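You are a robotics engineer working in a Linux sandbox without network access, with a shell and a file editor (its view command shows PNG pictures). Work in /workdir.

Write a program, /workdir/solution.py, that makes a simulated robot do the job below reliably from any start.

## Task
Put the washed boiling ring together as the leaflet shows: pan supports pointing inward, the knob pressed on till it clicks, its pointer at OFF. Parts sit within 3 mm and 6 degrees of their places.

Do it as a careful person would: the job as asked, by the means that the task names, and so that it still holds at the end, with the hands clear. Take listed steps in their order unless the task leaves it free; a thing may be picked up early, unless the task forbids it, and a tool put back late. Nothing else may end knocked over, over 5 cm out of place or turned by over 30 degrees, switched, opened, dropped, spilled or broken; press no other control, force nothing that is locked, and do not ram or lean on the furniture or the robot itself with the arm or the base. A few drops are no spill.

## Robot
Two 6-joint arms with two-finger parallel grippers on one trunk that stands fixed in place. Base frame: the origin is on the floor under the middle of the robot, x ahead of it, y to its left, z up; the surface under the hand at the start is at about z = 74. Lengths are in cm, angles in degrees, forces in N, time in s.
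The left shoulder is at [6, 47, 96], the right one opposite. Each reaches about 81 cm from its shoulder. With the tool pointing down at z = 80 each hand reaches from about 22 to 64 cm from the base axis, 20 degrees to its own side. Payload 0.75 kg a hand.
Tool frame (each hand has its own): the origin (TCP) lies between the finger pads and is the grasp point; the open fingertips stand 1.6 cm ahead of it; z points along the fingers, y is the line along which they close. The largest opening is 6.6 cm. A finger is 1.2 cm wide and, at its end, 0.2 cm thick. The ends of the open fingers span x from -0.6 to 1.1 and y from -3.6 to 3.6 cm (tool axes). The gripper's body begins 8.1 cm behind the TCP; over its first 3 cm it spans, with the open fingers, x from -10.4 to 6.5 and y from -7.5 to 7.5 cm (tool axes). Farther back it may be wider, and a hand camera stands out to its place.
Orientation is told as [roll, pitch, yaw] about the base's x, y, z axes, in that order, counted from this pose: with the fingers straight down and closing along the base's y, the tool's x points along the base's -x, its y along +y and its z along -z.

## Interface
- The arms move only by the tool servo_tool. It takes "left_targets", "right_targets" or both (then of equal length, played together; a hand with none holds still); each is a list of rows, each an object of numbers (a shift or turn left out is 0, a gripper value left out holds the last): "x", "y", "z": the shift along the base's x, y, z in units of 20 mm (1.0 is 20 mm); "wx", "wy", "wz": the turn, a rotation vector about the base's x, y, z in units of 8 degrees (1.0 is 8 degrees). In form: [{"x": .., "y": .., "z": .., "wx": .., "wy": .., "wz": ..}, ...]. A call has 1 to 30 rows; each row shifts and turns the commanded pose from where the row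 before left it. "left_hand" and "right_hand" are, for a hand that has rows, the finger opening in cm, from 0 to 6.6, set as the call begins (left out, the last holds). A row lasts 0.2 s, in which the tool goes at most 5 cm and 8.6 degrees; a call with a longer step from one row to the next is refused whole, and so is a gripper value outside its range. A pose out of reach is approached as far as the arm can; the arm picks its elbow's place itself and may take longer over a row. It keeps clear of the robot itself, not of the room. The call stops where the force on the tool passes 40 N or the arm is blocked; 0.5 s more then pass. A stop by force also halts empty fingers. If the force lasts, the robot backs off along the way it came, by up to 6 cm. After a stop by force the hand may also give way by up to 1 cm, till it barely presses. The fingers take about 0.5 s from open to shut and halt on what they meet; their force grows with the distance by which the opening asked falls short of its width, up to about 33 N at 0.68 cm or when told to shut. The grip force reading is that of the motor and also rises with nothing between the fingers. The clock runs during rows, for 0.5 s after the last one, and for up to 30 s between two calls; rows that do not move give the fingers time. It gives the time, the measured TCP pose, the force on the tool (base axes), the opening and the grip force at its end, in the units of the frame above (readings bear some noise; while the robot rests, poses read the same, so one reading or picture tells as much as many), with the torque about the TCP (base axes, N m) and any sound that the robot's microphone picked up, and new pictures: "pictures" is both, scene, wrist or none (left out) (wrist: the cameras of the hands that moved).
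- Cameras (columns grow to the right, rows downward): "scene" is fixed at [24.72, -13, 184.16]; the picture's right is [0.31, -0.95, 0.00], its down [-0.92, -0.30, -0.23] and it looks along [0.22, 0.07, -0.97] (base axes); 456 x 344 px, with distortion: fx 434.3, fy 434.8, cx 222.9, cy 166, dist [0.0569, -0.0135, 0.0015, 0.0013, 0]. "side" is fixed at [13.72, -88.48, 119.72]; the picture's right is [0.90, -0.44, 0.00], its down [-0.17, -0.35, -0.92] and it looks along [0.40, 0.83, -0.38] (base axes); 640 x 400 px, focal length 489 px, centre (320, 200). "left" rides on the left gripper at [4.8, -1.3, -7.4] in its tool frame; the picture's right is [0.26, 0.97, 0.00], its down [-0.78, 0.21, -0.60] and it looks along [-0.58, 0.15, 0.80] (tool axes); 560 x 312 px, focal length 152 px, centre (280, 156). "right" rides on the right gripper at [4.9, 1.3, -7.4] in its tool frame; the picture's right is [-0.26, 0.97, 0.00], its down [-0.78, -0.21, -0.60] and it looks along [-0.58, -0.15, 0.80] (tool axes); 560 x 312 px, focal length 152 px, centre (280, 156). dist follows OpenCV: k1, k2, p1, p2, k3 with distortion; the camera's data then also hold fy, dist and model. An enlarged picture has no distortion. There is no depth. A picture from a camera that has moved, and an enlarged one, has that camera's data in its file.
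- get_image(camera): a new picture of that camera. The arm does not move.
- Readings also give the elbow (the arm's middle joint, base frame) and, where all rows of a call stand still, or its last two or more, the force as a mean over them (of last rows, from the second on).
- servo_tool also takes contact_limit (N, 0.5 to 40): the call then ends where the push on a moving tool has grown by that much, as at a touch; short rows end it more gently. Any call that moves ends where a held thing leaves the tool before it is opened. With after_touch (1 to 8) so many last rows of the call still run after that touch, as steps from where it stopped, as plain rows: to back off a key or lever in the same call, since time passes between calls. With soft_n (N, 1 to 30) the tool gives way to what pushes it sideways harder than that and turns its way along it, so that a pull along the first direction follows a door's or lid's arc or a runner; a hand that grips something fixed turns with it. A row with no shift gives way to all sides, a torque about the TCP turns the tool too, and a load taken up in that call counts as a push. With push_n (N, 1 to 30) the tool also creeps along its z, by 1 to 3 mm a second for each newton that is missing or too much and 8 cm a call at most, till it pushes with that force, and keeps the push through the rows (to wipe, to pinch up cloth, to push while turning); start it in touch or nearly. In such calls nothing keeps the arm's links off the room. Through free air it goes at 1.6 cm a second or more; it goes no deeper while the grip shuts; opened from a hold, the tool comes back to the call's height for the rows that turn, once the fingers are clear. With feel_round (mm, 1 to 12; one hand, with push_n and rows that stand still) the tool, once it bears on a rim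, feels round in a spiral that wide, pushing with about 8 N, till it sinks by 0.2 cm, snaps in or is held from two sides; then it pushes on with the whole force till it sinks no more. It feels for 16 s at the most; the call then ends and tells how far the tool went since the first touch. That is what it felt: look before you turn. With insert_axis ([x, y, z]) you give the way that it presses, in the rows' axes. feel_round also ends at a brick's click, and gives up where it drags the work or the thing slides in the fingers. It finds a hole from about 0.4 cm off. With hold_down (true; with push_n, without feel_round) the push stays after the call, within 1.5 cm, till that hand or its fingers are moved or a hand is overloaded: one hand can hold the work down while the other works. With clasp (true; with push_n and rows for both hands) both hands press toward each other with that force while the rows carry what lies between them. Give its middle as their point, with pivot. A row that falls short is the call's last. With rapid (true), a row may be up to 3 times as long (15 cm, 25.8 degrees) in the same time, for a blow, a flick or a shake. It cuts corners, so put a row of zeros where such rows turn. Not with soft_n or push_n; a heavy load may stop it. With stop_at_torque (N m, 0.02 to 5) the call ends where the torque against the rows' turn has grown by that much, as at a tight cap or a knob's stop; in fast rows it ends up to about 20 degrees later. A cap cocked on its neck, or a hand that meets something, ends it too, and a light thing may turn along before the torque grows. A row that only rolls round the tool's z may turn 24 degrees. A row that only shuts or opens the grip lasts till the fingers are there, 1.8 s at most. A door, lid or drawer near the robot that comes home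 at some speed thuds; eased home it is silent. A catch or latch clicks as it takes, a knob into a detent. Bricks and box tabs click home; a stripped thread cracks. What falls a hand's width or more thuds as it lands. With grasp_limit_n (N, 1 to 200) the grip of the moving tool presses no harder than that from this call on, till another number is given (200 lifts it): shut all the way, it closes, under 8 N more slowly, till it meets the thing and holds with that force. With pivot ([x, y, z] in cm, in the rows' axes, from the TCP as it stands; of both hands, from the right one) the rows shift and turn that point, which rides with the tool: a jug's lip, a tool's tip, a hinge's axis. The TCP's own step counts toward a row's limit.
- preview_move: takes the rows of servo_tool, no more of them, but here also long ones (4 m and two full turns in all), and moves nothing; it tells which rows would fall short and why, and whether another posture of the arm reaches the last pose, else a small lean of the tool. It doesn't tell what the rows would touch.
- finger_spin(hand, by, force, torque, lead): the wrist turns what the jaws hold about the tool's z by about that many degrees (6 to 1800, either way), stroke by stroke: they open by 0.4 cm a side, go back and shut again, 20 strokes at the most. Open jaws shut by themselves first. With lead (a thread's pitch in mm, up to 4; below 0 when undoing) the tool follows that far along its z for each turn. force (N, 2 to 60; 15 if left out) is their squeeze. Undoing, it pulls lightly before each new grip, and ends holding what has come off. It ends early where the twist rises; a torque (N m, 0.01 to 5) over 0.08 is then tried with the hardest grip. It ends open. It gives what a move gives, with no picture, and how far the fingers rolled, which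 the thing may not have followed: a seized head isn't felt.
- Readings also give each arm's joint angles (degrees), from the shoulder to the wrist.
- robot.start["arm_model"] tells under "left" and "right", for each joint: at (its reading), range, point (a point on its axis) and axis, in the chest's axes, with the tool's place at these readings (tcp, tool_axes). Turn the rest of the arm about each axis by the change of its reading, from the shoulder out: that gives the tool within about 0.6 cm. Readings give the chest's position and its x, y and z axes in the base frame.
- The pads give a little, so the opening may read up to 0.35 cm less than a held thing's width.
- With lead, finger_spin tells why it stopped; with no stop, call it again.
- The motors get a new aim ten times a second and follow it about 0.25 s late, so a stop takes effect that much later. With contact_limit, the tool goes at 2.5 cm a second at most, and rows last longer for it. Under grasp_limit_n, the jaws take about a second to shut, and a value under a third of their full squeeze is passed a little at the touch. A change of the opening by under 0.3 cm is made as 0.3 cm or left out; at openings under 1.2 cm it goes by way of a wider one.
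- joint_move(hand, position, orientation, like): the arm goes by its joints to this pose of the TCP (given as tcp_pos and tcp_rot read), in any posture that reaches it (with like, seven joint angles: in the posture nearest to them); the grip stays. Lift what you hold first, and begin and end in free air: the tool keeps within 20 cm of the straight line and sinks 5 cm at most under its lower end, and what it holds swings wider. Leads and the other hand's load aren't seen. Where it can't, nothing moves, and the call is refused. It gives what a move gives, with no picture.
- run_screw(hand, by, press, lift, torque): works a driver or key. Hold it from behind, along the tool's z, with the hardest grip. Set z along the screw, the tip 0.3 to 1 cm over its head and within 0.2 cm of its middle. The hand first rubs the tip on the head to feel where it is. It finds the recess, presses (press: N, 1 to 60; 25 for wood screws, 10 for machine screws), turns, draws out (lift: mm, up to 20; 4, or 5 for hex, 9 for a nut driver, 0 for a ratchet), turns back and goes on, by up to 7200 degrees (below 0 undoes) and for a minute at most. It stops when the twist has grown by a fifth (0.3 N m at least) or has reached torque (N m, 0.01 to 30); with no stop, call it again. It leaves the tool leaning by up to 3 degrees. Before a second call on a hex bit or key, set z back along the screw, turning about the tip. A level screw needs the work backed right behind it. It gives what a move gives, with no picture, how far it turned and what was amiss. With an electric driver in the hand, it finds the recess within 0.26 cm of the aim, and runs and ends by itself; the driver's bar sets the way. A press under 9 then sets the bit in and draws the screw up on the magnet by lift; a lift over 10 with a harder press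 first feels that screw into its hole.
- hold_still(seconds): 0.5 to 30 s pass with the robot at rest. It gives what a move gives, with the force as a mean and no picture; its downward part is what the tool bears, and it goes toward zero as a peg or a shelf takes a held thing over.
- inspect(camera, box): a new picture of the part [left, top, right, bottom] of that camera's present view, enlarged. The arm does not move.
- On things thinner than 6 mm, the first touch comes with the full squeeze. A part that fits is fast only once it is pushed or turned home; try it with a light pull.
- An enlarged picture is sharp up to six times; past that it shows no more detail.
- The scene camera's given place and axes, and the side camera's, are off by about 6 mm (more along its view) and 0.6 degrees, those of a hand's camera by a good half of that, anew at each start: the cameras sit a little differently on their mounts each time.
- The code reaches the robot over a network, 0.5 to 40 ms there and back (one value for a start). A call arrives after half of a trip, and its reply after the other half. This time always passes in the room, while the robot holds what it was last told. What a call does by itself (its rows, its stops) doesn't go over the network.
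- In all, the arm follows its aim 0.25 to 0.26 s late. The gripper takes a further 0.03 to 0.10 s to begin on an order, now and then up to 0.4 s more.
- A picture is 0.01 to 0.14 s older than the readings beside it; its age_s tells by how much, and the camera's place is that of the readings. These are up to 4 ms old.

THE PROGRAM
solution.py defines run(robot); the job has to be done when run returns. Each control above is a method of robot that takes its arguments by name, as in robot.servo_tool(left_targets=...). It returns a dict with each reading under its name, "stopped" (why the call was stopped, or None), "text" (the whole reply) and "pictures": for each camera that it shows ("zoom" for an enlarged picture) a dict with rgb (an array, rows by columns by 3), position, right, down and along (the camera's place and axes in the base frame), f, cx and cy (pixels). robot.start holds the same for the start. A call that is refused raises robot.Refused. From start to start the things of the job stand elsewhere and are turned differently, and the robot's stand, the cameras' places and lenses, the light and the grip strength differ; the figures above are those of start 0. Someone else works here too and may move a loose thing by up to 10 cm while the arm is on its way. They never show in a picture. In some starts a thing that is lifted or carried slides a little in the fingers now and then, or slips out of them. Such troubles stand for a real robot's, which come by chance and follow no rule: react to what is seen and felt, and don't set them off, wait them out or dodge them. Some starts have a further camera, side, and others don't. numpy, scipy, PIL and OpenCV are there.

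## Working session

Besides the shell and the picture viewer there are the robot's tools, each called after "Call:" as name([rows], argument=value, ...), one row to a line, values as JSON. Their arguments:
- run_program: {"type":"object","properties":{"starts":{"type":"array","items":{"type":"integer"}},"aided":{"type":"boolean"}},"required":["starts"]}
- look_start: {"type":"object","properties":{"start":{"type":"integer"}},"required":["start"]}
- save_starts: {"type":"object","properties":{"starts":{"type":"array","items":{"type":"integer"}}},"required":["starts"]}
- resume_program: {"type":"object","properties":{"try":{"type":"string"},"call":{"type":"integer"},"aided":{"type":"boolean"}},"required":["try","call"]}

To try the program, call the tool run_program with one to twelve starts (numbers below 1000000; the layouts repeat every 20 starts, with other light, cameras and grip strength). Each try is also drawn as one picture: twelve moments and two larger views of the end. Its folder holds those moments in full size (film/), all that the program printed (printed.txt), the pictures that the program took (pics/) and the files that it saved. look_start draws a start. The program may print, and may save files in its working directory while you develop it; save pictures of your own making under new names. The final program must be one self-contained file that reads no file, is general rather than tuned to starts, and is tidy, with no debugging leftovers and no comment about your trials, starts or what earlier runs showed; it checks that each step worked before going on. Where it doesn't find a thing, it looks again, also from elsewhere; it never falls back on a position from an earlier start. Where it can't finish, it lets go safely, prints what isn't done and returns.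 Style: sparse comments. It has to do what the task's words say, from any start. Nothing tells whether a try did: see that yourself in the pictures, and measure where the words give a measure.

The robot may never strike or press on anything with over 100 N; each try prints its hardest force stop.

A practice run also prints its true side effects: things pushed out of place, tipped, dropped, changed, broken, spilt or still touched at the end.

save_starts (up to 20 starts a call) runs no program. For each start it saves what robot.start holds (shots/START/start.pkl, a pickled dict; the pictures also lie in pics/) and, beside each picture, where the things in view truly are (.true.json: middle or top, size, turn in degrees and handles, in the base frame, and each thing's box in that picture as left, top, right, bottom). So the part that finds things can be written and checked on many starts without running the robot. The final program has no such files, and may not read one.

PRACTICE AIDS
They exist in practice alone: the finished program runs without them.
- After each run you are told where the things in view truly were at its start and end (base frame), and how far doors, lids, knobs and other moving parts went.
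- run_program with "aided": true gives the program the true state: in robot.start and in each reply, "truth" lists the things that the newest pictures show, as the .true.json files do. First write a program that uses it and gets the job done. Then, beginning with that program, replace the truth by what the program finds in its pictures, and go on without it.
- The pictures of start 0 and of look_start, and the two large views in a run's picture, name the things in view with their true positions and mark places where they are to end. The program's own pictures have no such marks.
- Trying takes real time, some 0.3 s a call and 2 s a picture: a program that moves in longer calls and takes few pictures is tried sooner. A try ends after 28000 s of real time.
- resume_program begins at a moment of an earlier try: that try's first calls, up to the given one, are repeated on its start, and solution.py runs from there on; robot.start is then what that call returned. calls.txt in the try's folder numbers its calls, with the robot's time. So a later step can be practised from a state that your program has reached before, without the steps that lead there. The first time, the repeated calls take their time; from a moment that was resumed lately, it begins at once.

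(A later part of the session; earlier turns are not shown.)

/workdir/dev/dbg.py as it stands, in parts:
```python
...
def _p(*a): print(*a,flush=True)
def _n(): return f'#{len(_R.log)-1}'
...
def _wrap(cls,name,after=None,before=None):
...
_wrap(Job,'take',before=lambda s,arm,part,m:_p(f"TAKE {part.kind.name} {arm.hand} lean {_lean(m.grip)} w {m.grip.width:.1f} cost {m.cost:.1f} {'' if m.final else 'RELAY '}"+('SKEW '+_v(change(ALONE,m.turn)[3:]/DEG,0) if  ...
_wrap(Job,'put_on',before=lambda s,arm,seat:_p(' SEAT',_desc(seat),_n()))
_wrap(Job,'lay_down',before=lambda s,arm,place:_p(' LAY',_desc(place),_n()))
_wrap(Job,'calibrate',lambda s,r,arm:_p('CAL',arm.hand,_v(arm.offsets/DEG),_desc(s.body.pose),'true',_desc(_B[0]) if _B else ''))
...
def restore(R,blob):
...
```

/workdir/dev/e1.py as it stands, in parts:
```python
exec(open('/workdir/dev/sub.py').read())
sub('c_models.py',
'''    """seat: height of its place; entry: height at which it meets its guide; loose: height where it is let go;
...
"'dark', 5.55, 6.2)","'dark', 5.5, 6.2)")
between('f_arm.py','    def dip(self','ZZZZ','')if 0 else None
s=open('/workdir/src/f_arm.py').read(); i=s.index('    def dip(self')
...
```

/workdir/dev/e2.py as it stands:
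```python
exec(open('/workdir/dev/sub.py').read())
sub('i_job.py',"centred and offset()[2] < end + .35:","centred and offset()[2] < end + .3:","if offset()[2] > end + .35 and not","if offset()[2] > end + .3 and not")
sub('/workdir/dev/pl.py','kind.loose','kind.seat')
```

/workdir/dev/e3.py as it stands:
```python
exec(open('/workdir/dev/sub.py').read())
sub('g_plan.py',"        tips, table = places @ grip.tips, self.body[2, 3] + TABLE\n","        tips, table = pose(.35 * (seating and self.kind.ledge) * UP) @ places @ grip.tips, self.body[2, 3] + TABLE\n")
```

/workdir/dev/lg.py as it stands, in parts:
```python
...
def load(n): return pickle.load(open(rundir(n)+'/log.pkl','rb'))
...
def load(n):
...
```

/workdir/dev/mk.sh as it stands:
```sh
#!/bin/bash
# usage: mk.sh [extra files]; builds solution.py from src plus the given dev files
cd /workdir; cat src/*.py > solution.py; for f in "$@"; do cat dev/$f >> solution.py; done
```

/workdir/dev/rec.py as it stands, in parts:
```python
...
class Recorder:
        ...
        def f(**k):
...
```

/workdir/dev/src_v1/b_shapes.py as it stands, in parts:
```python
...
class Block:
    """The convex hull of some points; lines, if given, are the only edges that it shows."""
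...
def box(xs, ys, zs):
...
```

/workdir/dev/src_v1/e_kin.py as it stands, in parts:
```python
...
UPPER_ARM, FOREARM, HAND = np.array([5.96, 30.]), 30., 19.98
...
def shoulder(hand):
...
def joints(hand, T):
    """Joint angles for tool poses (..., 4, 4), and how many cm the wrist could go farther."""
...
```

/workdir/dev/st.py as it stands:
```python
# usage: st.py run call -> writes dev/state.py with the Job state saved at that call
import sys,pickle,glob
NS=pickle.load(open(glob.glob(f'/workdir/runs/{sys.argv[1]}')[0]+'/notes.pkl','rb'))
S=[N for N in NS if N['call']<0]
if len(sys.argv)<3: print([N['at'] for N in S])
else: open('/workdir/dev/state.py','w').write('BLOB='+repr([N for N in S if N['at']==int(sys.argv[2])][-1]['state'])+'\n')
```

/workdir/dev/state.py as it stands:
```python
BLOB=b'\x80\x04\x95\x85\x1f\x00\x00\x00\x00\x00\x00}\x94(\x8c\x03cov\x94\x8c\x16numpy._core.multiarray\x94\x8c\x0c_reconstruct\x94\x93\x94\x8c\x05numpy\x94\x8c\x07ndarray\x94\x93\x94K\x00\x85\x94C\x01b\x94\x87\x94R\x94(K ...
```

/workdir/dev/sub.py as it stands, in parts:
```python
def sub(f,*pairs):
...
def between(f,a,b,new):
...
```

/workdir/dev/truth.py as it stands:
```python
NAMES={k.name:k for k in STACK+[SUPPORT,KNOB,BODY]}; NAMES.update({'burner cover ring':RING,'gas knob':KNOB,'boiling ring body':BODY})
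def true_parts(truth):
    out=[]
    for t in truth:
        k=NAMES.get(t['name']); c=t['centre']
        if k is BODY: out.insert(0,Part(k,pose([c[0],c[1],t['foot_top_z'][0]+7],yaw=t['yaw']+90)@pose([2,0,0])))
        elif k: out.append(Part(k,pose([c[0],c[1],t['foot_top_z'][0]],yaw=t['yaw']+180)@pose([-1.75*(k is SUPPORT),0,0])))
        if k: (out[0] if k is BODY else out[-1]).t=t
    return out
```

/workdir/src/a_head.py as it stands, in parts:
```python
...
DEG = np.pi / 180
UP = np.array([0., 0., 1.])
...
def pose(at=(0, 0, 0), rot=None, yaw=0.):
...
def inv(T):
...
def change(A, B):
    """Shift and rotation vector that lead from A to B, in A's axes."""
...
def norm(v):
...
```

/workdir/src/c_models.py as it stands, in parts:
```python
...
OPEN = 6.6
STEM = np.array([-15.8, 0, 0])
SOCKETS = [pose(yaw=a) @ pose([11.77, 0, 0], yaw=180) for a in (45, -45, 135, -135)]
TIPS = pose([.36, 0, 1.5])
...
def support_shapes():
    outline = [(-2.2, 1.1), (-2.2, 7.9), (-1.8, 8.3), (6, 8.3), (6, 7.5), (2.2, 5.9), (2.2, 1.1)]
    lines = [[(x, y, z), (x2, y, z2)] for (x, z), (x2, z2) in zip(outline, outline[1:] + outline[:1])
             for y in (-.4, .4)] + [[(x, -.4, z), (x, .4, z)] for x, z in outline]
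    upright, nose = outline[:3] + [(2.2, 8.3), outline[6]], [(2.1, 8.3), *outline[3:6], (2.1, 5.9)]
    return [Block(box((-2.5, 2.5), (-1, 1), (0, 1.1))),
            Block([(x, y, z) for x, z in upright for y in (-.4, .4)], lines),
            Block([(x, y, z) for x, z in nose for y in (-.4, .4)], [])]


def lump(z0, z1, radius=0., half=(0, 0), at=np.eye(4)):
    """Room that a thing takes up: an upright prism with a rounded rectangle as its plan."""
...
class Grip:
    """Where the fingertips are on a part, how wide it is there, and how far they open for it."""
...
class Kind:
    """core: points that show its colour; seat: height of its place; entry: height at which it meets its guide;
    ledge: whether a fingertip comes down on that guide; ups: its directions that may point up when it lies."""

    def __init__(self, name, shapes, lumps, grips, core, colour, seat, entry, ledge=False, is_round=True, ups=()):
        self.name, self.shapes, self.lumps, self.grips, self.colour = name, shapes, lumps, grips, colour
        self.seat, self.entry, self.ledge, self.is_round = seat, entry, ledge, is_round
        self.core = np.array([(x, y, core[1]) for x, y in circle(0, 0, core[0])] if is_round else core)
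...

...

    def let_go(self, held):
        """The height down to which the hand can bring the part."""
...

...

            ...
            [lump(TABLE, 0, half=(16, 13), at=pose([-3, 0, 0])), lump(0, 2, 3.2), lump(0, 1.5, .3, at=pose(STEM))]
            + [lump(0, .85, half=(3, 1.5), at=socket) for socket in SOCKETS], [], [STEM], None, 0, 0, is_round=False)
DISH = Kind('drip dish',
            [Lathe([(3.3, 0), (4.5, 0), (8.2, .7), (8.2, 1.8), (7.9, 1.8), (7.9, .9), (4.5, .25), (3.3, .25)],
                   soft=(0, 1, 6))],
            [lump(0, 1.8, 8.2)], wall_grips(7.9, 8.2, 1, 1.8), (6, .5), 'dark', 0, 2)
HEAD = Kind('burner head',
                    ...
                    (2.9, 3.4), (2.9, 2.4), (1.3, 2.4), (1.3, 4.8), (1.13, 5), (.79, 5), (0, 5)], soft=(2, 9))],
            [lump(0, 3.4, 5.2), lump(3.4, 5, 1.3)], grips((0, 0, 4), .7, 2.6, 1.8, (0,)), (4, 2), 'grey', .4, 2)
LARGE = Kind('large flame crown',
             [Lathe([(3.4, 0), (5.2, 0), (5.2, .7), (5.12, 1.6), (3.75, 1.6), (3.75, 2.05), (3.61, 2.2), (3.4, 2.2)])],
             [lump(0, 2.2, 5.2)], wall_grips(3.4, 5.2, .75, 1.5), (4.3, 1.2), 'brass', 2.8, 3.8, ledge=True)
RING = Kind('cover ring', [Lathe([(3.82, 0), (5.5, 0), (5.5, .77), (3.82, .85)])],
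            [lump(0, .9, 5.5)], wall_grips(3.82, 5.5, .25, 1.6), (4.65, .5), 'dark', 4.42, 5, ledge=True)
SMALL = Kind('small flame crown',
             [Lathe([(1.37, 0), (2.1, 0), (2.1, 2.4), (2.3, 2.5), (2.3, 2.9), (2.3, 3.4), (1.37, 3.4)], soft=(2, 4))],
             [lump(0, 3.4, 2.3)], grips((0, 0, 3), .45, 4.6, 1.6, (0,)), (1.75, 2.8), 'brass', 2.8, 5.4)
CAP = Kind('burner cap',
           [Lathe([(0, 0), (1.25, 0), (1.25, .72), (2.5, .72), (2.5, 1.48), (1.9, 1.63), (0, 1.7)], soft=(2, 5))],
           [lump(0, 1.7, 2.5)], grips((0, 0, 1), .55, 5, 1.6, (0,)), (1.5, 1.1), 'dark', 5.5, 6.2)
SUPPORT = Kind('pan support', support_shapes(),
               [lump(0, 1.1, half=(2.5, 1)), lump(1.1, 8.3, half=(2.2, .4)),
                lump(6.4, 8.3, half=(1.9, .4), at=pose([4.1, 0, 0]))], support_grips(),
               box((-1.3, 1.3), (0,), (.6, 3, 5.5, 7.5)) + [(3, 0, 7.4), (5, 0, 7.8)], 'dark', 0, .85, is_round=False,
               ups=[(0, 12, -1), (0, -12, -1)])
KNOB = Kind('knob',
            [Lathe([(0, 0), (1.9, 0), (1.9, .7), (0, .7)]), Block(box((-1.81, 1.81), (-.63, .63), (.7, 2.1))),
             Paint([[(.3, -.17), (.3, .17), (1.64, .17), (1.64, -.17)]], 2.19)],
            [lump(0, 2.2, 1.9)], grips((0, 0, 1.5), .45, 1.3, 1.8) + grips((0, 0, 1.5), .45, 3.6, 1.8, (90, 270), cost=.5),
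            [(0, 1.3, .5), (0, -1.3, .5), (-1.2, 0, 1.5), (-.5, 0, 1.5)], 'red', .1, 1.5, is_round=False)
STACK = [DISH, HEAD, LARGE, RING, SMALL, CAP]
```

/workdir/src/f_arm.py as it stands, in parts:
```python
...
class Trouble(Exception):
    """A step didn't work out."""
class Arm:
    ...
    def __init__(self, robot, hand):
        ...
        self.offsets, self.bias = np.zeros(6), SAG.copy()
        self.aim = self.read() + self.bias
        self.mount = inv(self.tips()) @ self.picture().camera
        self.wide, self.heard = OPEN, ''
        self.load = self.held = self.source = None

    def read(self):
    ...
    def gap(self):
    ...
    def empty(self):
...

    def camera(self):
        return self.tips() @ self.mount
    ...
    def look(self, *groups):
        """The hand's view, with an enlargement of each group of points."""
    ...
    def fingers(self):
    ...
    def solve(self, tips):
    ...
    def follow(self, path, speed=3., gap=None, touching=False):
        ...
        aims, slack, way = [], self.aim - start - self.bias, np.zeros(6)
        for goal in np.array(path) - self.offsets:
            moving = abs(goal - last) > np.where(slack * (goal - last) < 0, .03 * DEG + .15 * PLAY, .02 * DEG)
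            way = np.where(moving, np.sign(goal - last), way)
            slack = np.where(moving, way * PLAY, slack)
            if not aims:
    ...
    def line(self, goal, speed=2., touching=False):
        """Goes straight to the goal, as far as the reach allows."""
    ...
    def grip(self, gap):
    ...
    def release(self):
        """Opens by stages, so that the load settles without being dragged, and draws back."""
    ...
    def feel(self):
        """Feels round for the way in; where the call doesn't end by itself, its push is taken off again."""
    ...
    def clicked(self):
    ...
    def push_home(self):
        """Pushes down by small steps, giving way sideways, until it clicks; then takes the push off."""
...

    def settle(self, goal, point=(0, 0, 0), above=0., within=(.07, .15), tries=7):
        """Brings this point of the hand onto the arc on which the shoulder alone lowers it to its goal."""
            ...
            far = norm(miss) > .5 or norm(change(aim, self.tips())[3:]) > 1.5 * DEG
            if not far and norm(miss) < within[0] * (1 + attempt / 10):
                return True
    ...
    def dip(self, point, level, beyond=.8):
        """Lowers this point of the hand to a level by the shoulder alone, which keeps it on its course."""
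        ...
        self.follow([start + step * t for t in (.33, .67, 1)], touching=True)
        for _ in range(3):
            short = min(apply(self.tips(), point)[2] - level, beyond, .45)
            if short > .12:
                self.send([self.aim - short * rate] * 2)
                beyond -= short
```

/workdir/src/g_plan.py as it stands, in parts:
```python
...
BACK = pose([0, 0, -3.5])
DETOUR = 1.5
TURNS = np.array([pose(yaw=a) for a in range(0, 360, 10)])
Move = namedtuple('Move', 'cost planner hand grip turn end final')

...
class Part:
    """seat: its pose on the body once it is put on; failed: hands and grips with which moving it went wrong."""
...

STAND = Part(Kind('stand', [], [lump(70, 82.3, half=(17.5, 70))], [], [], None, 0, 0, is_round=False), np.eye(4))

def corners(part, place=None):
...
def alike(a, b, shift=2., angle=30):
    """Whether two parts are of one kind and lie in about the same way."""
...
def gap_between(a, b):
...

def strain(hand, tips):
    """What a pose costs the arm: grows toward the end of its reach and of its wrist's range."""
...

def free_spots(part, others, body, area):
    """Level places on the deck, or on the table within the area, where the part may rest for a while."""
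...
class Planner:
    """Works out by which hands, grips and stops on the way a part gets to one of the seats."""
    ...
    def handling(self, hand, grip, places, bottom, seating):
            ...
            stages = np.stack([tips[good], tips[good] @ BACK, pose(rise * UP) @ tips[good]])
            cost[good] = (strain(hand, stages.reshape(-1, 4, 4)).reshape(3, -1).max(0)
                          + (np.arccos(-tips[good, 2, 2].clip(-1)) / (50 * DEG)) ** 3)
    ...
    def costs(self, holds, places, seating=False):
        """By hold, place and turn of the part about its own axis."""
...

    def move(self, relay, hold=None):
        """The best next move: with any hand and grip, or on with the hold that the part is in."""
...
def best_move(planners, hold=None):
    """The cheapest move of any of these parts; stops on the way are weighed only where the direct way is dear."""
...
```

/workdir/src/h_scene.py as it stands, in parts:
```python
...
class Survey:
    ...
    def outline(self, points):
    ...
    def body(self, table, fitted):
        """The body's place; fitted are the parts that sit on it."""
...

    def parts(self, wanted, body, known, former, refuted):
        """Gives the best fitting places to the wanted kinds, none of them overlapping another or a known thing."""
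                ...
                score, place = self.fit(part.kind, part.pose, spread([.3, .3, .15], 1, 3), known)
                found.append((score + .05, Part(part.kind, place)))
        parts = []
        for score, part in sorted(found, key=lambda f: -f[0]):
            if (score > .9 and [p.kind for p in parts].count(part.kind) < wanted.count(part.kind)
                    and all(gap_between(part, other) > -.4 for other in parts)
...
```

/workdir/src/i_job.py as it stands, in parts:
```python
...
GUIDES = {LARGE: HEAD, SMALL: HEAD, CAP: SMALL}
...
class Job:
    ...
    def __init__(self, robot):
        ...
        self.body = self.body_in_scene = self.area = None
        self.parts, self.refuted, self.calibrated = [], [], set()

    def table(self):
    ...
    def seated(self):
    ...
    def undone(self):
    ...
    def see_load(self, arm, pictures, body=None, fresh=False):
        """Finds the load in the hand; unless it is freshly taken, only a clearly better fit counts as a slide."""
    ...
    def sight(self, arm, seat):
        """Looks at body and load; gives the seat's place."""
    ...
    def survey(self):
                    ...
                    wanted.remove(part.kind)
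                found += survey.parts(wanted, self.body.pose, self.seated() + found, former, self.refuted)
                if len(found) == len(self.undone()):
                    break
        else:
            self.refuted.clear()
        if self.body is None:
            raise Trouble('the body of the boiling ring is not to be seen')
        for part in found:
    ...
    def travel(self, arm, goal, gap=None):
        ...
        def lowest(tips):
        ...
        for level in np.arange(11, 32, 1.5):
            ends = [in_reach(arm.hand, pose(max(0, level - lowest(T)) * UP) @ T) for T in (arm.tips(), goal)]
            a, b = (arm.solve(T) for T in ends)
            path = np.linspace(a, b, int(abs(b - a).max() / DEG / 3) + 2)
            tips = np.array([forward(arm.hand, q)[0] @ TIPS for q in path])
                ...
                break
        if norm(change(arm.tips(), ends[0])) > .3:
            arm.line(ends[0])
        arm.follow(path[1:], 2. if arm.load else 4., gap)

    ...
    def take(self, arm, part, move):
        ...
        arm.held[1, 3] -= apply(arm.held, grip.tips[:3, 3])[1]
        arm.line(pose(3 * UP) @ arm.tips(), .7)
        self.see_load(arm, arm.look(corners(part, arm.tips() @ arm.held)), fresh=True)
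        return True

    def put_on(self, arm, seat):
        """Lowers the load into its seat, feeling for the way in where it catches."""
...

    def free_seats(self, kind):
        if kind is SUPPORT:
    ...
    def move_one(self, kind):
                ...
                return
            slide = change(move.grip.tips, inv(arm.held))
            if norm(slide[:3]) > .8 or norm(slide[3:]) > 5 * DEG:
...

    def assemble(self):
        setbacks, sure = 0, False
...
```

```bash
cd /workdir; cp -r src dev/src_v2; cat > /tmp/ed.py <<'E'
exec(open('/workdir/dev/sub.py').read())
sub('c_models.py',
"""    outline = [(-2.2, 1.1), (-2.2, 7.9), (-1.8, 8.3), (6, 8.3), (6, 7.5), (2.2, 5.9), (2.2, 1.1)]
    lines = [[(x, y, z), (x2, y, z2)] for (x, z), (x2, z2) in zip(outline, outline[1:] + outline[:1])
             for y in (-.4, .4)] + [[(x, -.4, z), (x, .4, z)] for x, z in outline]
    upright, nose = outline[:3] + [(2.2, 8.3), outline[6]], [(2.1, 8.3), *outline[3:6], (2.1, 5.9)]
    return [Block(box((-2.5, 2.5), (-1, 1), (0, 1.1))),
            Block([(x, y, z) for x, z in upright for y in (-.4, .4)], lines),
            Block([(x, y, z) for x, z in nose for y in (-.4, .4)], [])]
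""",
"""    outline = [(-2.2, 1.12), (-2.2, 7.89), (-1.8, 8.3), (6, 8.3), (6, 7.44), (2.18, 5.83), (2.18, 1.12)]
    upright, nose = outline[:3] + [(2.18, 8.3), outline[6]], [(2.1, 8.3), *outline[3:6], (2.1, 5.83)]
    faces = -.39, .39
    lines = [[(x, y, z), (x2, y, z2)] for (x, z), (x2, z2) in zip(outline, outline[1:] + outline[:1])
             for y in faces] + [[(x, y, z) for y in faces] for x, z in outline]
    return [Block(box((-2.5, 2.5), (-1.01, 1.01), (-.03, 1.12))),
            Block([(x, y, z) for x, z in upright for y in faces], lines),
            Block([(x, y, z) for x, z in nose for y in faces], [])]
""",
"""    ledge: whether a fingertip comes down on that guide; ups: its directions that may point up when it lies.\"\"\"

    def __init__(self, name, shapes, lumps, grips, core, colour, seat, entry, ledge=False, is_round=True, ups=()):
""",
"""    weight: in N; ledge: whether a fingertip comes down on the guide; ups: what may point up when it lies.\"\"\"

    def __init__(self, name, shapes, lumps, grips=(), core=(), colour=None, seat=0., entry=0., weight=0.,
                 ledge=False, is_round=True, ups=()):
""",
"self.seat, self.entry, self.ledge, self.is_round = seat, entry, ledge, is_round",
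"self.seat, self.entry, self.weight, self.ledge, self.is_round = seat, entry, weight, ledge, is_round",
"for socket in SOCKETS], [], [STEM], None, 0, 0, is_round=False)","for socket in SOCKETS], core=[STEM], is_round=False)",
"'dark', 0, 2)","'dark', 0, 2, 1.4)",
"'grey', .4, 2)","'grey', .4, 2, 1.5)",
"'brass', 2.8, 3.8, ledge=True)","'brass', 2.8, 3.8, 3, ledge=True)",
"4.42, 5, ledge=True)","4.42, 5, 2.1, ledge=True)",
"'brass', 2.8, 5.4)","'brass', 2.8, 5.4, .6)",
"'dark', 5.5, 6.2)","'dark', 5.5, 6.2, .5)",
"""'dark', 0, .85, is_round=False,
               ups=""","""'dark', 0, .85, 2.9,
               is_round=False, ups=""",
"'red', .1, 1.5, is_round=False)","'red', .1, 1.5, .2, is_round=False)")
sub('g_plan.py',
"[lump(70, 82.3, half=(17.5, 70))], [], [], None, 0, 0, is_round=False), np.eye(4))","[lump(70, 82.3, half=(17.5, 70))], is_round=False), np.eye(4))",
"DETOUR = 1.5\n","DETOUR = 1.5\nSTRENGTH = 15.1\n")
between('g_plan.py','def strain(','def free_spots(','''def burden(hand, tips, weight):
    """The moment on the shoulder in N m; beyond its STRENGTH it can hold the arm, but hardly lift it."""
    q = joints(hand, tips @ inv(TIPS))[0]
    pitches = np.cumsum(q[..., [1, 2, 4]], -1) + [np.arctan2(*UPPER_ARM), 0, 0]
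    return np.sin(pitches) @ [8, 5.1, 1.6] + weight * norm(tips[..., :2, 3] - shoulder(hand)[:2]) / 100


def strain(hand, tips, weight):
    """What a pose costs the arm: grows toward the end of its reach, its strength and its wrist's range."""
    q, margin = joints(hand, tips @ inv(TIPS))
    q = q / DEG
    slack = np.stack([(margin - .5) / 1.2, (q[..., 4] - 14) / 6, (118 - q[..., 4]) / 6,
                      (105 - abs(q[..., 3])) / 15, (168 - abs(q[..., 5])) / 5])
    return (np.where(slack.min(0) > 0, [2, 1, 1, 1, 1] @ np.exp(-slack.clip(0)), np.inf) + (q[..., 5] / 300) ** 2
            + .5 * np.exp((burden(hand, tips, weight) - STRENGTH) / .3))


def in_reach(hand, tips, weight=0., limit=np.inf):
    """The pose, drawn toward the shoulder as far as the reach and a limit on the burden need it."""
    tips = tips.copy()
    inward = (shoulder(hand) - tips[:3, 3] + 21 * tips[:3, 2]) * [1, 1, 0]
    for _ in range(150):
        if joints(hand, tips @ inv(TIPS))[1] > .3 and burden(hand, tips, weight) < limit:
            break
        tips[:3, 3] += .2 * inward / norm(inward)
    return tips


''')
sub('g_plan.py',"strain(hand, stages.reshape(-1, 4, 4)).reshape","strain(hand, stages.reshape(-1, 4, 4), self.kind.weight).reshape",
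"""    def move(self, relay, hold=None):""",
'''    def refuge(self, hold, home):
        """Where the part is best laid down from this hold: at home, else on a free spot not far off."""
        places = np.vstack([[home], free_spots(self.part, self.others, self.body, self.area)[:300]])
        far = norm((places - home)[:, :3, 3])
        cost = self.costs([hold], places)[0] + (DETOUR * (far > 0) + far / 20)[:, None]
        j, k = np.unravel_index(cost.argmin(), cost.shape)
        return places[j] @ self.turns[k]

    def move(self, relay, hold=None):''')
sub('f_arm.py',
"""        self.wide, self.heard = OPEN, ''
""","""        self.wide, self.heard, self.strength = OPEN, '', STRENGTH
""",
"""    def camera(self):""",
'''    def hold(self):
        return self.hand, Grip(inv(self.held), self.gap(), self.wide)

    def slid(self, grip):
        """Whether the load is no longer held by this grip."""
        slide = change(grip.tips, inv(self.held))
        return norm(slide[:3]) > .8 or norm(slide[3:]) > 5 * DEG

    def camera(self):''',
"""        for goal in np.array(path) - self.offsets:
""","""        for goal in np.array(path) - self.offsets:
            if goal[4] < min(5 * DEG, start[4] - DEG) or abs(goal - last)[[3, 5]].max() > 75 * DEG:
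                raise Trouble(f'the {self.hand} wrist would flip over')
""",
"within=(.07, .15), tries=7):","within=(.07, .15), tries=10):",
"within[0] * (1 + attempt / 10)","within[0] * (1 + attempt / 5)")
sub('h_scene.py',
"def parts(self, wanted, body, known, former, refuted):","def parts(self, wanted, body, known, former, refuted, least):",
"found.append((score + .05, Part","found.append((score + .15, Part",
"if (score > .9 and [p.kind","if (score > least - .15 * (part.kind is DISH) and [p.kind")
sub('i_job.py',
"""        self.parts, self.refuted, self.calibrated = [], [], set()
""","""        self.parts, self.refuted, self.calibrated, self.least_score = [], [], set(), 1.22
""",
"""                found += survey.parts(wanted, self.body.pose, self.seated() + found, former, self.refuted)
""","""                found += survey.parts(wanted, self.body.pose, self.seated() + found, former, self.refuted,
                                      self.least_score)
""",
"""            self.refuted.clear()
""","""            self.refuted.clear()
            self.least_score = max(.9, self.least_score - .16)
""",
"""            ends = [in_reach(arm.hand, pose(max(0, level - lowest(T)) * UP) @ T) for T in (arm.tips(), goal)]
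            a, b = (arm.solve(T) for T in ends)
""","""            start, end = (pose(max(0, level - lowest(T)) * UP) @ T for T in (arm.tips(), goal))
            start = in_reach(arm.hand, start, arm.load.kind.weight if arm.load else 0, arm.strength)
            a, b = arm.solve(start), arm.solve(in_reach(arm.hand, end))
""",
"""        if norm(change(arm.tips(), ends[0])) > .3:
            arm.line(ends[0])
""","""        if norm(change(arm.tips(), start)) > .3:
            arm.line(start, 1.5 if arm.load else 2.)
""",
"""        arm.line(pose(3 * UP) @ arm.tips(), .7)
        self.see_load(arm, arm.look(corners(part, arm.tips() @ arm.held)), fresh=True)
        return True
""",'''        self.lift(arm)
        self.see_load(arm, arm.look(corners(part, arm.tips() @ arm.held)), fresh=True)
        return True

    def lift(self, arm):
        """Lifts the load; one that is too heavy at this reach is first slid nearer, where there is room."""
        kind, tips = arm.load.kind, arm.tips()
        if burden(arm.hand, tips, kind.weight) > arm.strength:
            near = in_reach(arm.hand, tips, kind.weight, arm.strength - .4)
            there = Part(kind, near @ inv(tips) @ arm.source)
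            if all(gap_between(there, p) > .5 for p in self.parts if p is not arm.load):
                arm.line(pose(.5 * UP) @ near, .5, touching=True)
                arm.source = there.pose
        arm.line(pose(3 * UP) @ arm.tips(), .7)
''')
between('i_job.py','    def put_on(','    def free_seats(','''    def put_on(self, arm, seat, grip):
        """Lowers the load into its seat, feeling for the way in where it catches; false once it has left the grip."""
        kind = arm.load.kind
        guide = [p.seat for p in self.seated() if p.kind is GUIDES.get(kind)]
        aim = pose([*guide[0][:2, 3], 0]) @ seat if guide else seat

        def tips(height):
            return goal @ pose((height - kind.seat) * UP) @ inv(arm.held)

        def offset():
            return (inv(goal) @ arm.tips() @ arm.held)[:3, 3] + kind.seat * UP

        goal = self.body.pose @ aim
        self.travel(arm, tips(kind.entry + 2))
        goal = self.sight(arm, aim)
        for attempt in range(5):
            if arm.slid(grip, 2):
                return False
            arm.line(tips(kind.entry + 1.2), 1.5)
            goal = self.sight(arm, aim)
            arm.settle(tips(kind.entry), arm.held[:3, 3], .5, (.1, .25), 4)
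            goal = self.sight(arm, aim)
            if not arm.settle(tips(kind.entry), arm.held[:3, 3], .45, (.05, .28)) and attempt < 2:
                continue
            arm.heard, held, end = '', arm.held, max(kind.let_go(arm.held), kind.seat)
            level = end if kind.ledge else max(end - .1, kind.entry - .8)
            arm.dip(arm.held[:3, 3], goal[2, 3] - kind.seat + level, .6 if kind.ledge else .9)
            if end + .1 < offset()[2] < kind.entry - .3 and not kind.ledge:
                arm.line(tips(end - .2), .4, touching=True)
            if kind is KNOB and offset()[2] < end + .5:
                arm.push_home()
            goal = self.sight(arm, aim)
            # Feeling round shifts what lies loose under a guide, and turns a support in the fingers.
            if offset()[2] > end + .3 and not kind.ledge and (attempt > 1 or not (guide or kind is SUPPORT)):
                arm.feel()
                self.cov[12:, 12:] += np.diag(np.array([.15, .15, 0, .5 * DEG]) ** 2)
                if kind is KNOB and offset()[2] < end + .5:
                    arm.push_home()
                goal = self.sight(arm, aim)
            centred = end < kind.entry - .4 or norm(offset()[:2]) < .12 + .03 * attempt
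            if arm.clicked() if kind is KNOB else centred and offset()[2] < end + .3:
                return True
            # A support that has caught on the socket's rim tips toward where the room is.
            lean = (inv(held) @ arm.held)[:2, 2]
            if kind is SUPPORT and norm(lean) > .8 * DEG and norm(offset()[:2]) < .3:
                aim = aim @ pose([*.2 * lean / norm(lean), 0])
        raise Trouble(f'the {kind.name} does not go into its seat')

    def lay_down(self, arm, place):
        def miss():
            return (arm.tips() @ arm.held - place)[:3, 3]

        if norm(miss()[:2]) > 1.5 or miss()[2] > 3:
            above = pose(2 * UP) @ place @ inv(arm.held)
            self.travel(arm, above)
            arm.line(above)
            with suppress(Trouble):
                self.see_load(arm, arm.look(corners(arm.load, arm.tips() @ arm.held)))
            arm.settle(place @ inv(arm.held), arm.held[:3, 3], .7, (.3, .3), 3)
        if norm(miss()) > 3.5:
            raise Trouble(f'the {arm.load.kind.name} did not get to where it was to be laid')
        with suppress(Trouble):
            arm.dip(arm.held[:3, 3], place[2, 3] - .2)
        arm.load.pose = pose([*miss()[:2], 0]) @ place
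        arm.release()

''')
sub('f_arm.py','''    def slid(self, grip):
        """Whether the load is no longer held by this grip."""
        slide = change(grip.tips, inv(self.held))
''','''    def slid(self, grip, leeway=1):
        """Whether the load is no longer held by this grip."""
        slide = change(grip.tips, inv(self.held)) / leeway
''')
between('i_job.py',"            slide = change(move.grip.tips","    def assemble(",'''            for _ in range(3):
                if arm.slid(move.grip):
                    move = best_move([move.planner], arm.hold())
                if not move.final:
                    return self.lay_down(arm, pose((self.body.pose - body)[2, 3] * UP) @ move.end)
                seat = inv(body) @ move.end
                if self.put_on(arm, seat, move.grip):
                    arm.release()
                    return self.check(arm, part, seat)
            raise Trouble(f'the {kind.name} keeps sliding in the fingers')
        finally:
            if part.seat is None and move.final:
                part.failed.append((move.hand, move.grip))

    def recover(self):
        """Lays down what a hand still holds, and draws the hands back."""
        for arm in self.arms.values():
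            if arm.load and not arm.empty():
                place = arm.source
                if norm((arm.tips() @ arm.held - place)[:2, 3]) > 1.5:
                    place = Planner(arm.load, [], self.parts, self.body.pose, self.area).refuge(arm.hold(), place)
                self.lay_down(arm, place)
            arm.load = None
            if arm.tips()[2, 3] < self.table() + 20:
                arm.line(arm.tips() @ BACK, .8)

''')
sub('f_arm.py',"""                self.aim = self.read() + self.bias
                raise Trouble""","""                if self.load and 'force' in self.reply['stopped']:
                    self.strength = np.clip(burden(self.hand, self.tips(), self.load.kind.weight) - .1,
                                            self.strength - .3, self.strength).clip(STRENGTH - 1)
                self.aim = self.read() + self.bias
                raise Trouble""")
sub('/workdir/dev/dbg.py',"before=lambda s,arm,seat:_p(' SEAT'","before=lambda s,arm,seat,*a:_p(' SEAT'",
"_wrap(Job,'lay_down',","_wrap(Job,'lift',lambda s,r,arm:_p(f'   lifted {_n()} burden {burden(arm.hand,arm.tips(),arm.load.kind.weight):.2f} of {arm.strength:.2f}'))\n_wrap(Job,'lay_down',")
E
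python /tmp/ed.py; grep -n "strength" src/*.py | cut -c1-160
```

```text
src/d_fit.py:23:    def strength(self, gradient):
src/d_fit.py:34:            power = self.strength(1.5 * size) * (size >= cv2.blur(size, (5, 5)))
src/d_fit.py:64:        """Places and strengths of the edges that cross each normal, and which points are of use."""
src/d_fit.py:76:        return (s[2:-2] + peak * (c - a) / (2 * (2 * b - a - c) + 1e-6), peak * self.strength(b) * usable,
src/f_arm.py:21:        self.wide, self.heard, self.strength = OPEN, '', STRENGTH
src/f_arm.py:89:                    self.strength = np.clip(burden(self.hand, self.tips(), self.load.kind.weight) - .1,
src/f_arm.py:90:                                            self.strength - .3, self.strength).clip(STRENGTH - 1)
src/g_plan.py:81:    """What a pose costs the arm: grows toward the end of its reach, its strength and its wrist's range."""
src/i_job.py:218:            start = in_reach(arm.hand, start, arm.load.kind.weight if arm.load else 0, arm.strength)
src/i_job.py:273:        if burden(arm.hand, tips, kind.weight) > arm.strength:
src/i_job.py:274:            near = in_reach(arm.hand, tips, kind.weight, arm.strength - .4)
```

```bash
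cd /workdir; cat > /tmp/ed.py <<'E'
exec(open('/workdir/dev/sub.py').read())
sub('f_arm.py',"""                if self.load and 'force' in self.reply['stopped']:
                    self.strength = np.clip(burden(self.hand, self.tips(), self.load.kind.weight) - .1,
                                            self.strength - .3, self.strength).clip(STRENGTH - 1)
""","""                if 'force' in self.reply['stopped'] and self.burden() > self.strength - .8:
                    self.strength -= .3
""",
"""    def hold(self):""","""    def weight(self):
        return self.load.kind.weight if self.load else 0

    def burden(self):
        return burden(self.hand, self.tips(), self.weight())

    def hold(self):""")
sub('i_job.py',"arm.load.kind.weight if arm.load else 0, arm.strength)","arm.weight(), arm.strength)",
"if burden(arm.hand, tips, kind.weight) > arm.strength:","if arm.burden() > arm.strength:",
"""        if norm(miss()[:2]) > 1.5 or miss()[2] > 3:
""","""        if norm(miss()[:2]) > 1.5 or not alike(Part(arm.load.kind, arm.tips() @ arm.held), Part(arm.load.kind, place), 3, 15):
""")
sub('i_job.py',"""        def miss():
            return (arm.tips() @ arm.held - place)[:3, 3]

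        if norm(miss()[:2]) > 1.5 or not alike(Part(arm.load.kind, arm.tips() @ arm.held), Part(arm.load.kind, place), 3, 15):
""","""        def miss():
            return (arm.tips() @ arm.held - place)[:3, 3]

        if norm(miss() * [2, 2, 1]) > 3 or norm(change(place, arm.tips() @ arm.held)[3:]) > 15 * DEG:
""")
E
python /tmp/ed.py; cd dev; python st.py 025_start12; python st.py 025_start16; python st.py 025_start12 570; cat > x8.py <<'E'
def _main(R):
    J=restore(R,BLOB); J.survey=lambda f=J.survey,n=[0]:(n.append(1),f() if len(n)>2 else None); J.assemble()
    print('Not put on',[k.name for k in J.undone()])
E
./mk.sh rec.py truth.py dbg.py state.py x8.py; cd ..; python -c "import solution"
```

```text
[2, 47, 63, 93, 109, 142, 158, 188, 198, 235, 255, 287, 304, 330, 347, 381, 402, 431, 452, 519, 536, 570, 593, 594, 595, 596, 597, 598, 599, 600, 601, 602]
[2, 45, 62, 92, 109, 135, 153, 185, 219, 241, 266, 282, 309, 325, 359, 376, 435, 466, 471, 482, 501, 514, 519, 545, 559, 566, 579, 586, 599, 606, 619, 625, 638, 644]
```

Call:
resume_program(try="025_start12", call=570, aided=true)

```text
start 12: the program ran to its end; ended at 1090 s after 180 calls; force stops 0; side effects: none; picture: runs/030_start12/film.png
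truly, at the start (base frame, cm): boiling ring body middle [46.5, 21.5, 78.5], turned -90.0 degrees; pan support middle [30.5, -12.0, 78.1], turned -91.0 degrees; pan support middle [34.7, -12.5, 78.1], turned -92.0 degrees; pan support middle [45.8, -12.1, 78.1], turned -100.0 degrees; pan support middle [70.2, -6.9, 78.1], turned -84.0 degrees; drip dish middle [38.4, 54.9, 74.9], turned -89.0 degrees; burner head middle [55.3, 43.3, 76.5], turned -102.0 degrees; large flame crown middle [32.4, 1.0, 75.1], turned -93.0 degrees; burner cover ring middle [60.9, -2.6, 74.4], turned -87.0 degrees; small flame crown middle [40.5, 40.6, 75.7], turned 45.0 degrees; burner cap middle [67.9, 52.9, 74.8], turned -110.0 degrees; gas knob middle [48.5, 2.0, 75.1], turned -116.0 degrees
truly, at the end (base frame, cm): boiling ring body middle [46.5, 21.5, 78.5], turned -90.0 degrees; pan support middle [55.5, 14.5, 85.1], turned -43.0 degrees; pan support middle [55.5, 28.5, 85.1], turned 44.0 degrees; pan support middle [41.5, 14.4, 85.1], turned -135.0 degrees; pan support middle [41.5, 28.5, 85.1], turned 135.0 degrees; drip dish middle [48.6, 21.5, 81.9], turned -100.0 degrees; burner head middle [48.5, 21.5, 83.9], turned -132.0 degrees; large flame crown middle [48.5, 21.6, 84.9], turned -83.0 degrees; burner cover ring middle [48.5, 21.6, 85.8], turned 19.0 degrees; small flame crown middle [48.5, 21.6, 85.5], turned 94.0 degrees; burner cap middle [48.5, 21.7, 87.4], turned -150.0 degrees; gas knob middle [32.8, 21.5, 82.1], turned -90.0 degrees
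Not put on []
 cpu 35
```

```bash
cd /workdir; grep -v '   body' runs/030_start12/dbg.txt | cut -c1-170 | grep -v '   part'; dev/mk.sh rec.py truth.py dbg.py; python -c "import solution"
```

```text
TAKE pan support right lean -56 w 0.8 cost 16.8 RELAY SKEW [-20 0 -30]at [69.98 -8.50 73.87] tilt 0.6 yaw 95.8 #5 t=820
   pressed #19 [-0.09 0.15 -0.47] F [11 5 -8]
   lifted #20 burden 14.69 of 15.10
   load #23 m=0.91 n=231 q=0.65/0.65 d[-0.1 -0.1 -0.1 -0.9 4.2 -1.1] gap 0.75 [21.31 -31.71 -4.85] tilt 19.0 yaw 64.3  TRUE c[20.70 -29.90 -0.90] err[0.12 0.29 0.00] tilt
 LAY [35.77 1.20 73.88] tilt 0.0 yaw -2.0 #23
   load #31 m=0.89 n=211 q=0.46/0.68 WIDE d[0.2 0.1 -0.4 0.8 2.1 0.4] gap 0.75 [-11.93 -20.12 -5.05] tilt 2.2 yaw -0.8  TRUE c[-10.40 -20.20 -0.90] err[0.35 -0.04 -0.06] 
   dip #36 short 0.19 F [-1 -8 6]
TAKE pan support left lean -14 w 0.8 cost 0.2 at [35.64 1.56 73.88] tilt 0.0 yaw -2.0 #44 t=893
   lifted #60 burden 12.73 of 15.10
   load #63 m=0.96 n=224 q=0.67/0.67 d[-0.1 0.0 -0.1 -0.2 0.5 0.2] gap 0.75 [-12.90 -19.43 -4.59] tilt 0.9 yaw -0.7  TRUE c[-11.20 -19.50 -0.40] err[0.10 0.01 -0.06] tilt
 SEAT [-8.32 8.32 0.00] tilt 0.0 yaw -45.0 #63
   load #68 m=0.94 n=178 q=0.71/0.73 d[0.0 -0.0 0.0 -0.1 -0.2 0.0] gap 0.75 [-8.16 8.77 10.38] tilt 3.3 yaw -45.8  TRUE c[-7.00 7.30 14.50] err[0.03 -0.02 -0.04] tilt 3 y
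   load #72 m=0.93 n=186 q=0.70/0.72 d[-0.0 -0.0 0.0 -0.0 0.1 0.1] gap 0.75 [-7.82 8.63 1.96] tilt 0.6 yaw -44.4  TRUE c[-6.50 7.30 6.20] err[-0.06 0.07 -0.11] tilt 0 yaw
   load #76 m=0.93 n=190 q=0.69/0.69 d[0.0 0.0 0.0 0.2 -0.1 -0.0] gap 0.75 [-8.15 8.19 1.27] tilt 0.3 yaw -45.0  TRUE c[-6.90 6.90 5.50] err[-0.02 0.07 -0.07] tilt 1 yaw 
   dip #78 short 0.08 F [0 1 1]
   pressed #79 [0.03 -0.01 0.19] F [7 -2 -2]
   load #82 m=0.94 n=190 q=0.72/0.74 d[0.1 0.0 0.0 0.0 -1.0 -0.0] gap 0.75 [-8.16 8.23 -0.02] tilt 1.0 yaw -44.7  TRUE c[-7.00 7.00 4.20] err[0.03 0.04 -0.04] tilt 1 yaw 
   CHECK pan support OK #90 m=0.94 n=225 q=0.74/0.74 d[0.2 0.0 -0.0 0.2 -0.5 0.5] [-8.18 8.22 -0.03] tilt 0.6 yaw -44.5  TRUE c[-7.00 7.00 4.10] err[0.03 0.01 0.03] tilt 
TAKE knob right lean -28 w 1.3 cost 2.3 RELAY at [48.05 2.11 73.85] tilt 0.1 yaw 62.5 #91 t=967
   lifted #104 burden 12.77 of 15.10
   load #107 m=0.76 n=379 q=0.52/0.52 d[-0.0 -0.0 0.0 -0.0 0.2 -0.1] gap 1.33 [-0.17 -19.67 -4.39] tilt 0.6 yaw 63.6  TRUE c[-0.20 -19.70 -3.30] err[0.04 0.04 0.01] tilt 
 LAY [30.00 2.53 73.83] tilt 0.0 yaw 101.4 #107
   load #113 m=0.72 n=379 q=0.52/0.50 d[-0.0 0.0 0.0 0.0 0.1 0.1] gap 1.33 [-18.25 -19.16 -4.86] tilt 0.2 yaw 101.9  TRUE c[-18.30 -19.00 -3.80] err[0.05 -0.16 0.04] tilt
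   dip #118 short 0.22 F [-5 -8 10]
TAKE knob left lean 7 w 1.3 cost 0.1 at [30.37 2.72 73.83] tilt 0.0 yaw 101.4 #125 t=1018
   lifted #138 burden 11.34 of 15.10
   load #141 m=0.83 n=355 q=0.64/0.64 d[0.0 0.0 -0.0 0.3 -0.1 0.4] gap 1.30 [-17.79 -18.61 -3.94] tilt 0.5 yaw 102.6  TRUE c[-17.80 -18.50 -3.00] err[0.02 -0.12 0.16] til
 SEAT [-15.80 0.00 0.10] tilt 0.0 yaw 90.0 #141
   load #146 m=0.75 n=295 q=0.58/0.58 d[0.0 -0.0 0.0 0.0 -0.1 -0.0] gap 1.30 [-15.88 -0.08 8.46] tilt 1.5 yaw 90.5  TRUE c[-15.80 -0.10 9.50] err[-0.11 0.02 0.06] tilt 2 
   load #150 m=0.78 n=319 q=0.59/0.59 d[0.0 0.0 -0.0 -0.0 -0.1 0.0] gap 1.30 [-15.54 -0.01 2.45] tilt 0.3 yaw 89.9  TRUE c[-15.40 0.00 3.50] err[-0.15 -0.02 0.05] tilt 1 
   load #155 m=0.74 n=328 q=0.57/0.57 d[-0.0 0.0 0.0 0.0 0.0 0.0] gap 1.30 [-15.79 -0.15 1.94] tilt 0.3 yaw 90.2  TRUE c[-15.70 -0.20 3.00] err[-0.09 0.05 0.04] tilt 0 ya
   dip #159 short -0.16 F [0 -2 4]
   pressed #160 [0.02 -0.04 0.25] F [4 -4 4]
   SAID #166 ['heard: snap'] F [-6 6 27]
   load #170 m=0.78 n=349 q=0.57/0.58 d[0.0 0.0 0.0 0.2 -0.5 -0.1] gap 1.30 [-15.82 0.03 0.10] tilt 0.6 yaw 90.3  TRUE c[-15.70 0.00 1.10] err[-0.12 0.02 0.10] tilt 0 yaw
   CHECK knob OK #178 m=0.81 n=361 q=0.63/0.63 d[0.0 0.0 -0.1 -0.3 -0.3 -0.1] [-15.82 0.01 0.05] tilt 0.4 yaw 89.9  TRUE c[-15.70 0.00 1.10] err[-0.13 0.01 0.05] tilt 0 y
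Not put on []
```

Call:
run_program(starts=[16,6,8,9], aided=true)

```text
start 16: the program ran to its end; ended at 769 s after 570 calls; force stops 0; side effects: none; picture: runs/031_start16/film.png
truly, at the start (base frame, cm): boiling ring body middle [51.3, 12.2, 78.5], turned -87.0 degrees; pan support middle [37.4, -22.3, 78.1], turned -95.0 degrees; pan support middle [45.7, -21.8, 78.1], turned -84.0 degrees; pan support middle [52.3, -20.8, 78.1], turned -103.0 degrees; pan support middle [70.5, -20.3, 78.1], turned -81.0 degrees; drip dish middle [40.6, 39.9, 74.9], turned -15.0 degrees; burner head middle [58.2, 34.7, 76.5], turned -98.0 degrees; large flame crown middle [36.9, -10.4, 75.1], turned -92.0 degrees; burner cover ring middle [61.5, -10.0, 74.4], turned -90.0 degrees; small flame crown middle [56.4, 45.9, 75.7], turned -179.0 degrees; burner cap middle [75.2, 45.3, 74.8], turned -88.0 degrees; gas knob middle [48.8, -6.7, 75.1], turned -50.0 degrees
truly, at the end (base frame, cm): boiling ring body middle [51.3, 12.2, 78.5], turned -87.0 degrees; pan support middle [37.4, -22.3, 78.1], turned -95.0 degrees; pan support middle [45.7, -21.8, 78.1], turned -84.0 degrees; pan support middle [52.3, -20.8, 78.1], turned -103.0 degrees; pan support middle [70.5, -20.3, 78.1], turned -81.0 degrees; drip dish middle [53.1, 16.6, 83.5], turned -109.0 degrees; burner head middle [58.2, 34.7, 76.5], turned -98.0 degrees; large flame crown middle [36.9, -10.4, 75.1], turned -92.0 degrees; burner cover ring middle [61.5, -10.0, 74.4], turned -90.0 degrees; small flame crown middle [56.4, 45.9, 75.7], turned -179.0 degrees; burner cap middle [75.2, 45.3, 74.8], turned -88.0 degrees; gas knob middle [48.8, -6.7, 75.1], turned -50.0 degrees
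Looking again: the left arm stopped: stopped in row 29 (left hand): the held thing left the tool; the commande
Looking again: the drip dish is not to be seen.
Looking again: the drip dish is not to be seen.
Looking again: the drip dish is not to be seen.
Looking again: the drip dish is not to be seen.
Looking again: the drip dish is not to be seen.
Looking again: the drip dish is not to be seen.
Looking again: the drip dish is not to be seen.
Looking again: the drip dish is not to be seen.
Looking again: the drip dish is not to be seen.
Not put on: drip dish, burner head, large flame crown, cover ring, small flame crown, burner cap, pan support,
 cpu 255

start 6: the program ran to its end; ended at 963 s after 642 calls; force stops 0; side effects: none; picture: runs/031_start6/film.png
truly, at the start (base frame, cm): boiling ring body middle [48.3, 2.1, 78.5], turned -87.0 degrees; pan support middle [28.3, -32.2, 78.1], turned -84.0 degrees; pan support middle [43.0, -30.6, 78.1], turned -76.0 degrees; pan support middle [51.6, -33.0, 78.1], turned -90.0 degrees; pan support middle [66.8, -23.5, 78.1], turned -104.0 degrees; drip dish middle [37.1, 27.3, 74.9], turned -95.0 degrees; burner head middle [58.0, 23.9, 76.5], turned -93.0 degrees; large flame crown middle [33.9, -21.0, 75.1], turned -89.0 degrees; burner cover ring middle [55.3, -19.1, 74.4], turned -87.0 degrees; small flame crown middle [62.4, 38.5, 75.7], turned -124.0 degrees; burner cap middle [68.0, 29.3, 74.8], turned 11.0 degrees; gas knob middle [44.3, -17.4, 75.1], turned -112.0 degrees
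truly, at the end (base frame, cm): boiling ring body middle [48.3, 2.1, 78.5], turned -87.0 degrees; pan support middle [57.0, 9.6, 85.1], turned 48.0 degrees; pan support middle [42.9, 8.8, 85.1], turned 137.0 degrees; pan support middle [43.7, -5.2, 85.1], turned -132.0 degrees; pan support middle [57.7, -4.4, 85.1], turned -44.0 degrees; drip dish middle [50.4, 2.1, 81.9], turned -11.0 degrees; burner head middle [50.4, 2.2, 83.9], turned -109.0 degrees; large flame crown middle [50.4, 2.1, 84.9], turned 8.0 degrees; burner cover ring middle [50.5, 2.0, 85.8], turned -14.0 degrees; small flame crown middle [50.5, 2.2, 85.5], turned 157.0 degrees; burner cap middle [50.5, 2.1, 87.4], turned -16.0 degrees; gas knob middle [34.6, 1.4, 82.1], turned -87.0 degrees
The boiling ring is put together.
 cpu 147

start 8: the program ran to its end; ended at 1098 s after 730 calls; force stops 0; side effects: none; picture: runs/031_start8/film.png
truly, at the start (base frame, cm): boiling ring body middle [44.3, 1.1, 78.5], turned -86.0 degrees; pan support middle [34.5, -32.7, 78.1], turned -83.0 degrees; pan support middle [40.1, -32.3, 78.1], turned -80.0 degrees; pan support middle [51.9, -31.9, 78.1], turned -90.0 degrees; pan support middle [62.5, -31.6, 78.1], turned -75.0 degrees; drip dish middle [40.1, 29.8, 74.9], turned 0.0 degrees; burner head middle [56.9, 26.0, 76.5], turned -113.0 degrees; large flame crown middle [33.6, -20.0, 75.1], turned -88.0 degrees; burner cover ring middle [56.5, -20.0, 74.4], turned -90.0 degrees; small flame crown middle [72.5, 30.0, 75.7], turned -93.0 degrees; burner cap middle [63.0, 39.4, 74.8], turned -29.0 degrees; gas knob middle [45.5, -22.3, 75.1], turned -52.0 degrees
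truly, at the end (base frame, cm): boiling ring body middle [44.3, 1.1, 78.5], turned -86.0 degrees; pan support middle [53.8, -5.4, 85.1], turned -41.0 degrees; pan support middle [38.9, 7.8, 85.1], turned 139.0 degrees; pan support middle [39.6, -6.3, 85.1], turned -131.0 degrees; pan support middle [52.8, 8.7, 85.1], turned 48.0 degrees; drip dish middle [46.3, 1.1, 81.9], turned 47.0 degrees; burner head middle [46.3, 1.3, 83.9], turned -107.0 degrees; large flame crown middle [46.3, 1.4, 84.9], turned -23.0 degrees; burner cover ring middle [46.3, 1.4, 85.8], turned -111.0 degrees; small flame crown middle [46.4, 1.3, 85.5], turned -157.0 degrees; burner cap middle [46.4, 1.3, 87.4], turned -45.0 degrees; gas knob middle [30.6, 0.2, 82.1], turned -87.0 degrees
Looking again: the right arm stopped: stopped in row 15 (right hand): the held thing left the tool; the comman
Looking again: the right arm stopped: stopped in row 10 (right hand): the held thing left the tool; the comman
The boiling ring is put together.
 cpu 157

start 9: the program ran to its end; ended at 1401 s after 937 calls; force stops 1, the hardest at 40 N; side effects: none; picture: runs/031_start9/film.png
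truly, at the start (base frame, cm): boiling ring body middle [48.9, 11.4, 78.5], turned -94.0 degrees; pan support middle [33.3, -21.7, 78.1], turned -84.0 degrees; pan support middle [43.7, -21.1, 78.1], turned -80.0 degrees; pan support middle [50.4, -21.4, 78.1], turned -104.0 degrees; pan support middle [65.2, -19.8, 78.1], turned -98.0 degrees; drip dish middle [34.4, 44.1, 74.9], turned 170.0 degrees; burner head middle [53.9, 33.2, 76.5], turned -4.0 degrees; large flame crown middle [35.7, -9.8, 75.1], turned -90.0 degrees; burner cover ring middle [56.5, -10.0, 74.4], turned -90.0 degrees; small flame crown middle [54.3, 45.0, 75.7], turned -150.0 degrees; burner cap middle [68.3, 48.1, 74.8], turned -33.0 degrees; gas knob middle [45.2, -10.9, 75.1], turned -75.0 degrees
truly, at the end (base frame, cm): boiling ring body middle [48.9, 11.4, 78.5], turned -94.0 degrees; pan support middle [43.4, 4.7, 85.1], turned -139.0 degrees; pan support middle [58.5, 17.7, 85.1], turned 40.0 degrees; pan support middle [44.4, 18.9, 85.1], turned 131.0 degrees; pan support middle [57.4, 3.7, 85.1], turned -49.0 degrees; drip dish middle [50.9, 11.2, 81.9], turned -142.0 degrees; burner head middle [51.0, 11.2, 83.9], turned 150.0 degrees; large flame crown middle [51.1, 11.2, 84.9], turned -131.0 degrees; burner cover ring middle [51.0, 11.2, 85.8], turned -75.0 degrees; small flame crown middle [51.0, 11.1, 85.5], turned 151.0 degrees; burner cap middle [51.1, 11.1, 87.4], turned 165.0 degrees; gas knob middle [35.2, 12.4, 82.1], turned -94.0 degrees
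Looking again: the left arm stopped: stopped in row 9 (left hand): the held thing left the tool; the commanded
Looking again: the fingers did not get to the large flame crown.
Looking again: the left arm stopped: stopped in row 7 (left hand): the force on the tool passed its limit at 4
Looking again: the left arm stopped: stopped in row 9 (left hand): the held thing left the tool; the commanded
The boiling ring is put together.
 cpu 222
```

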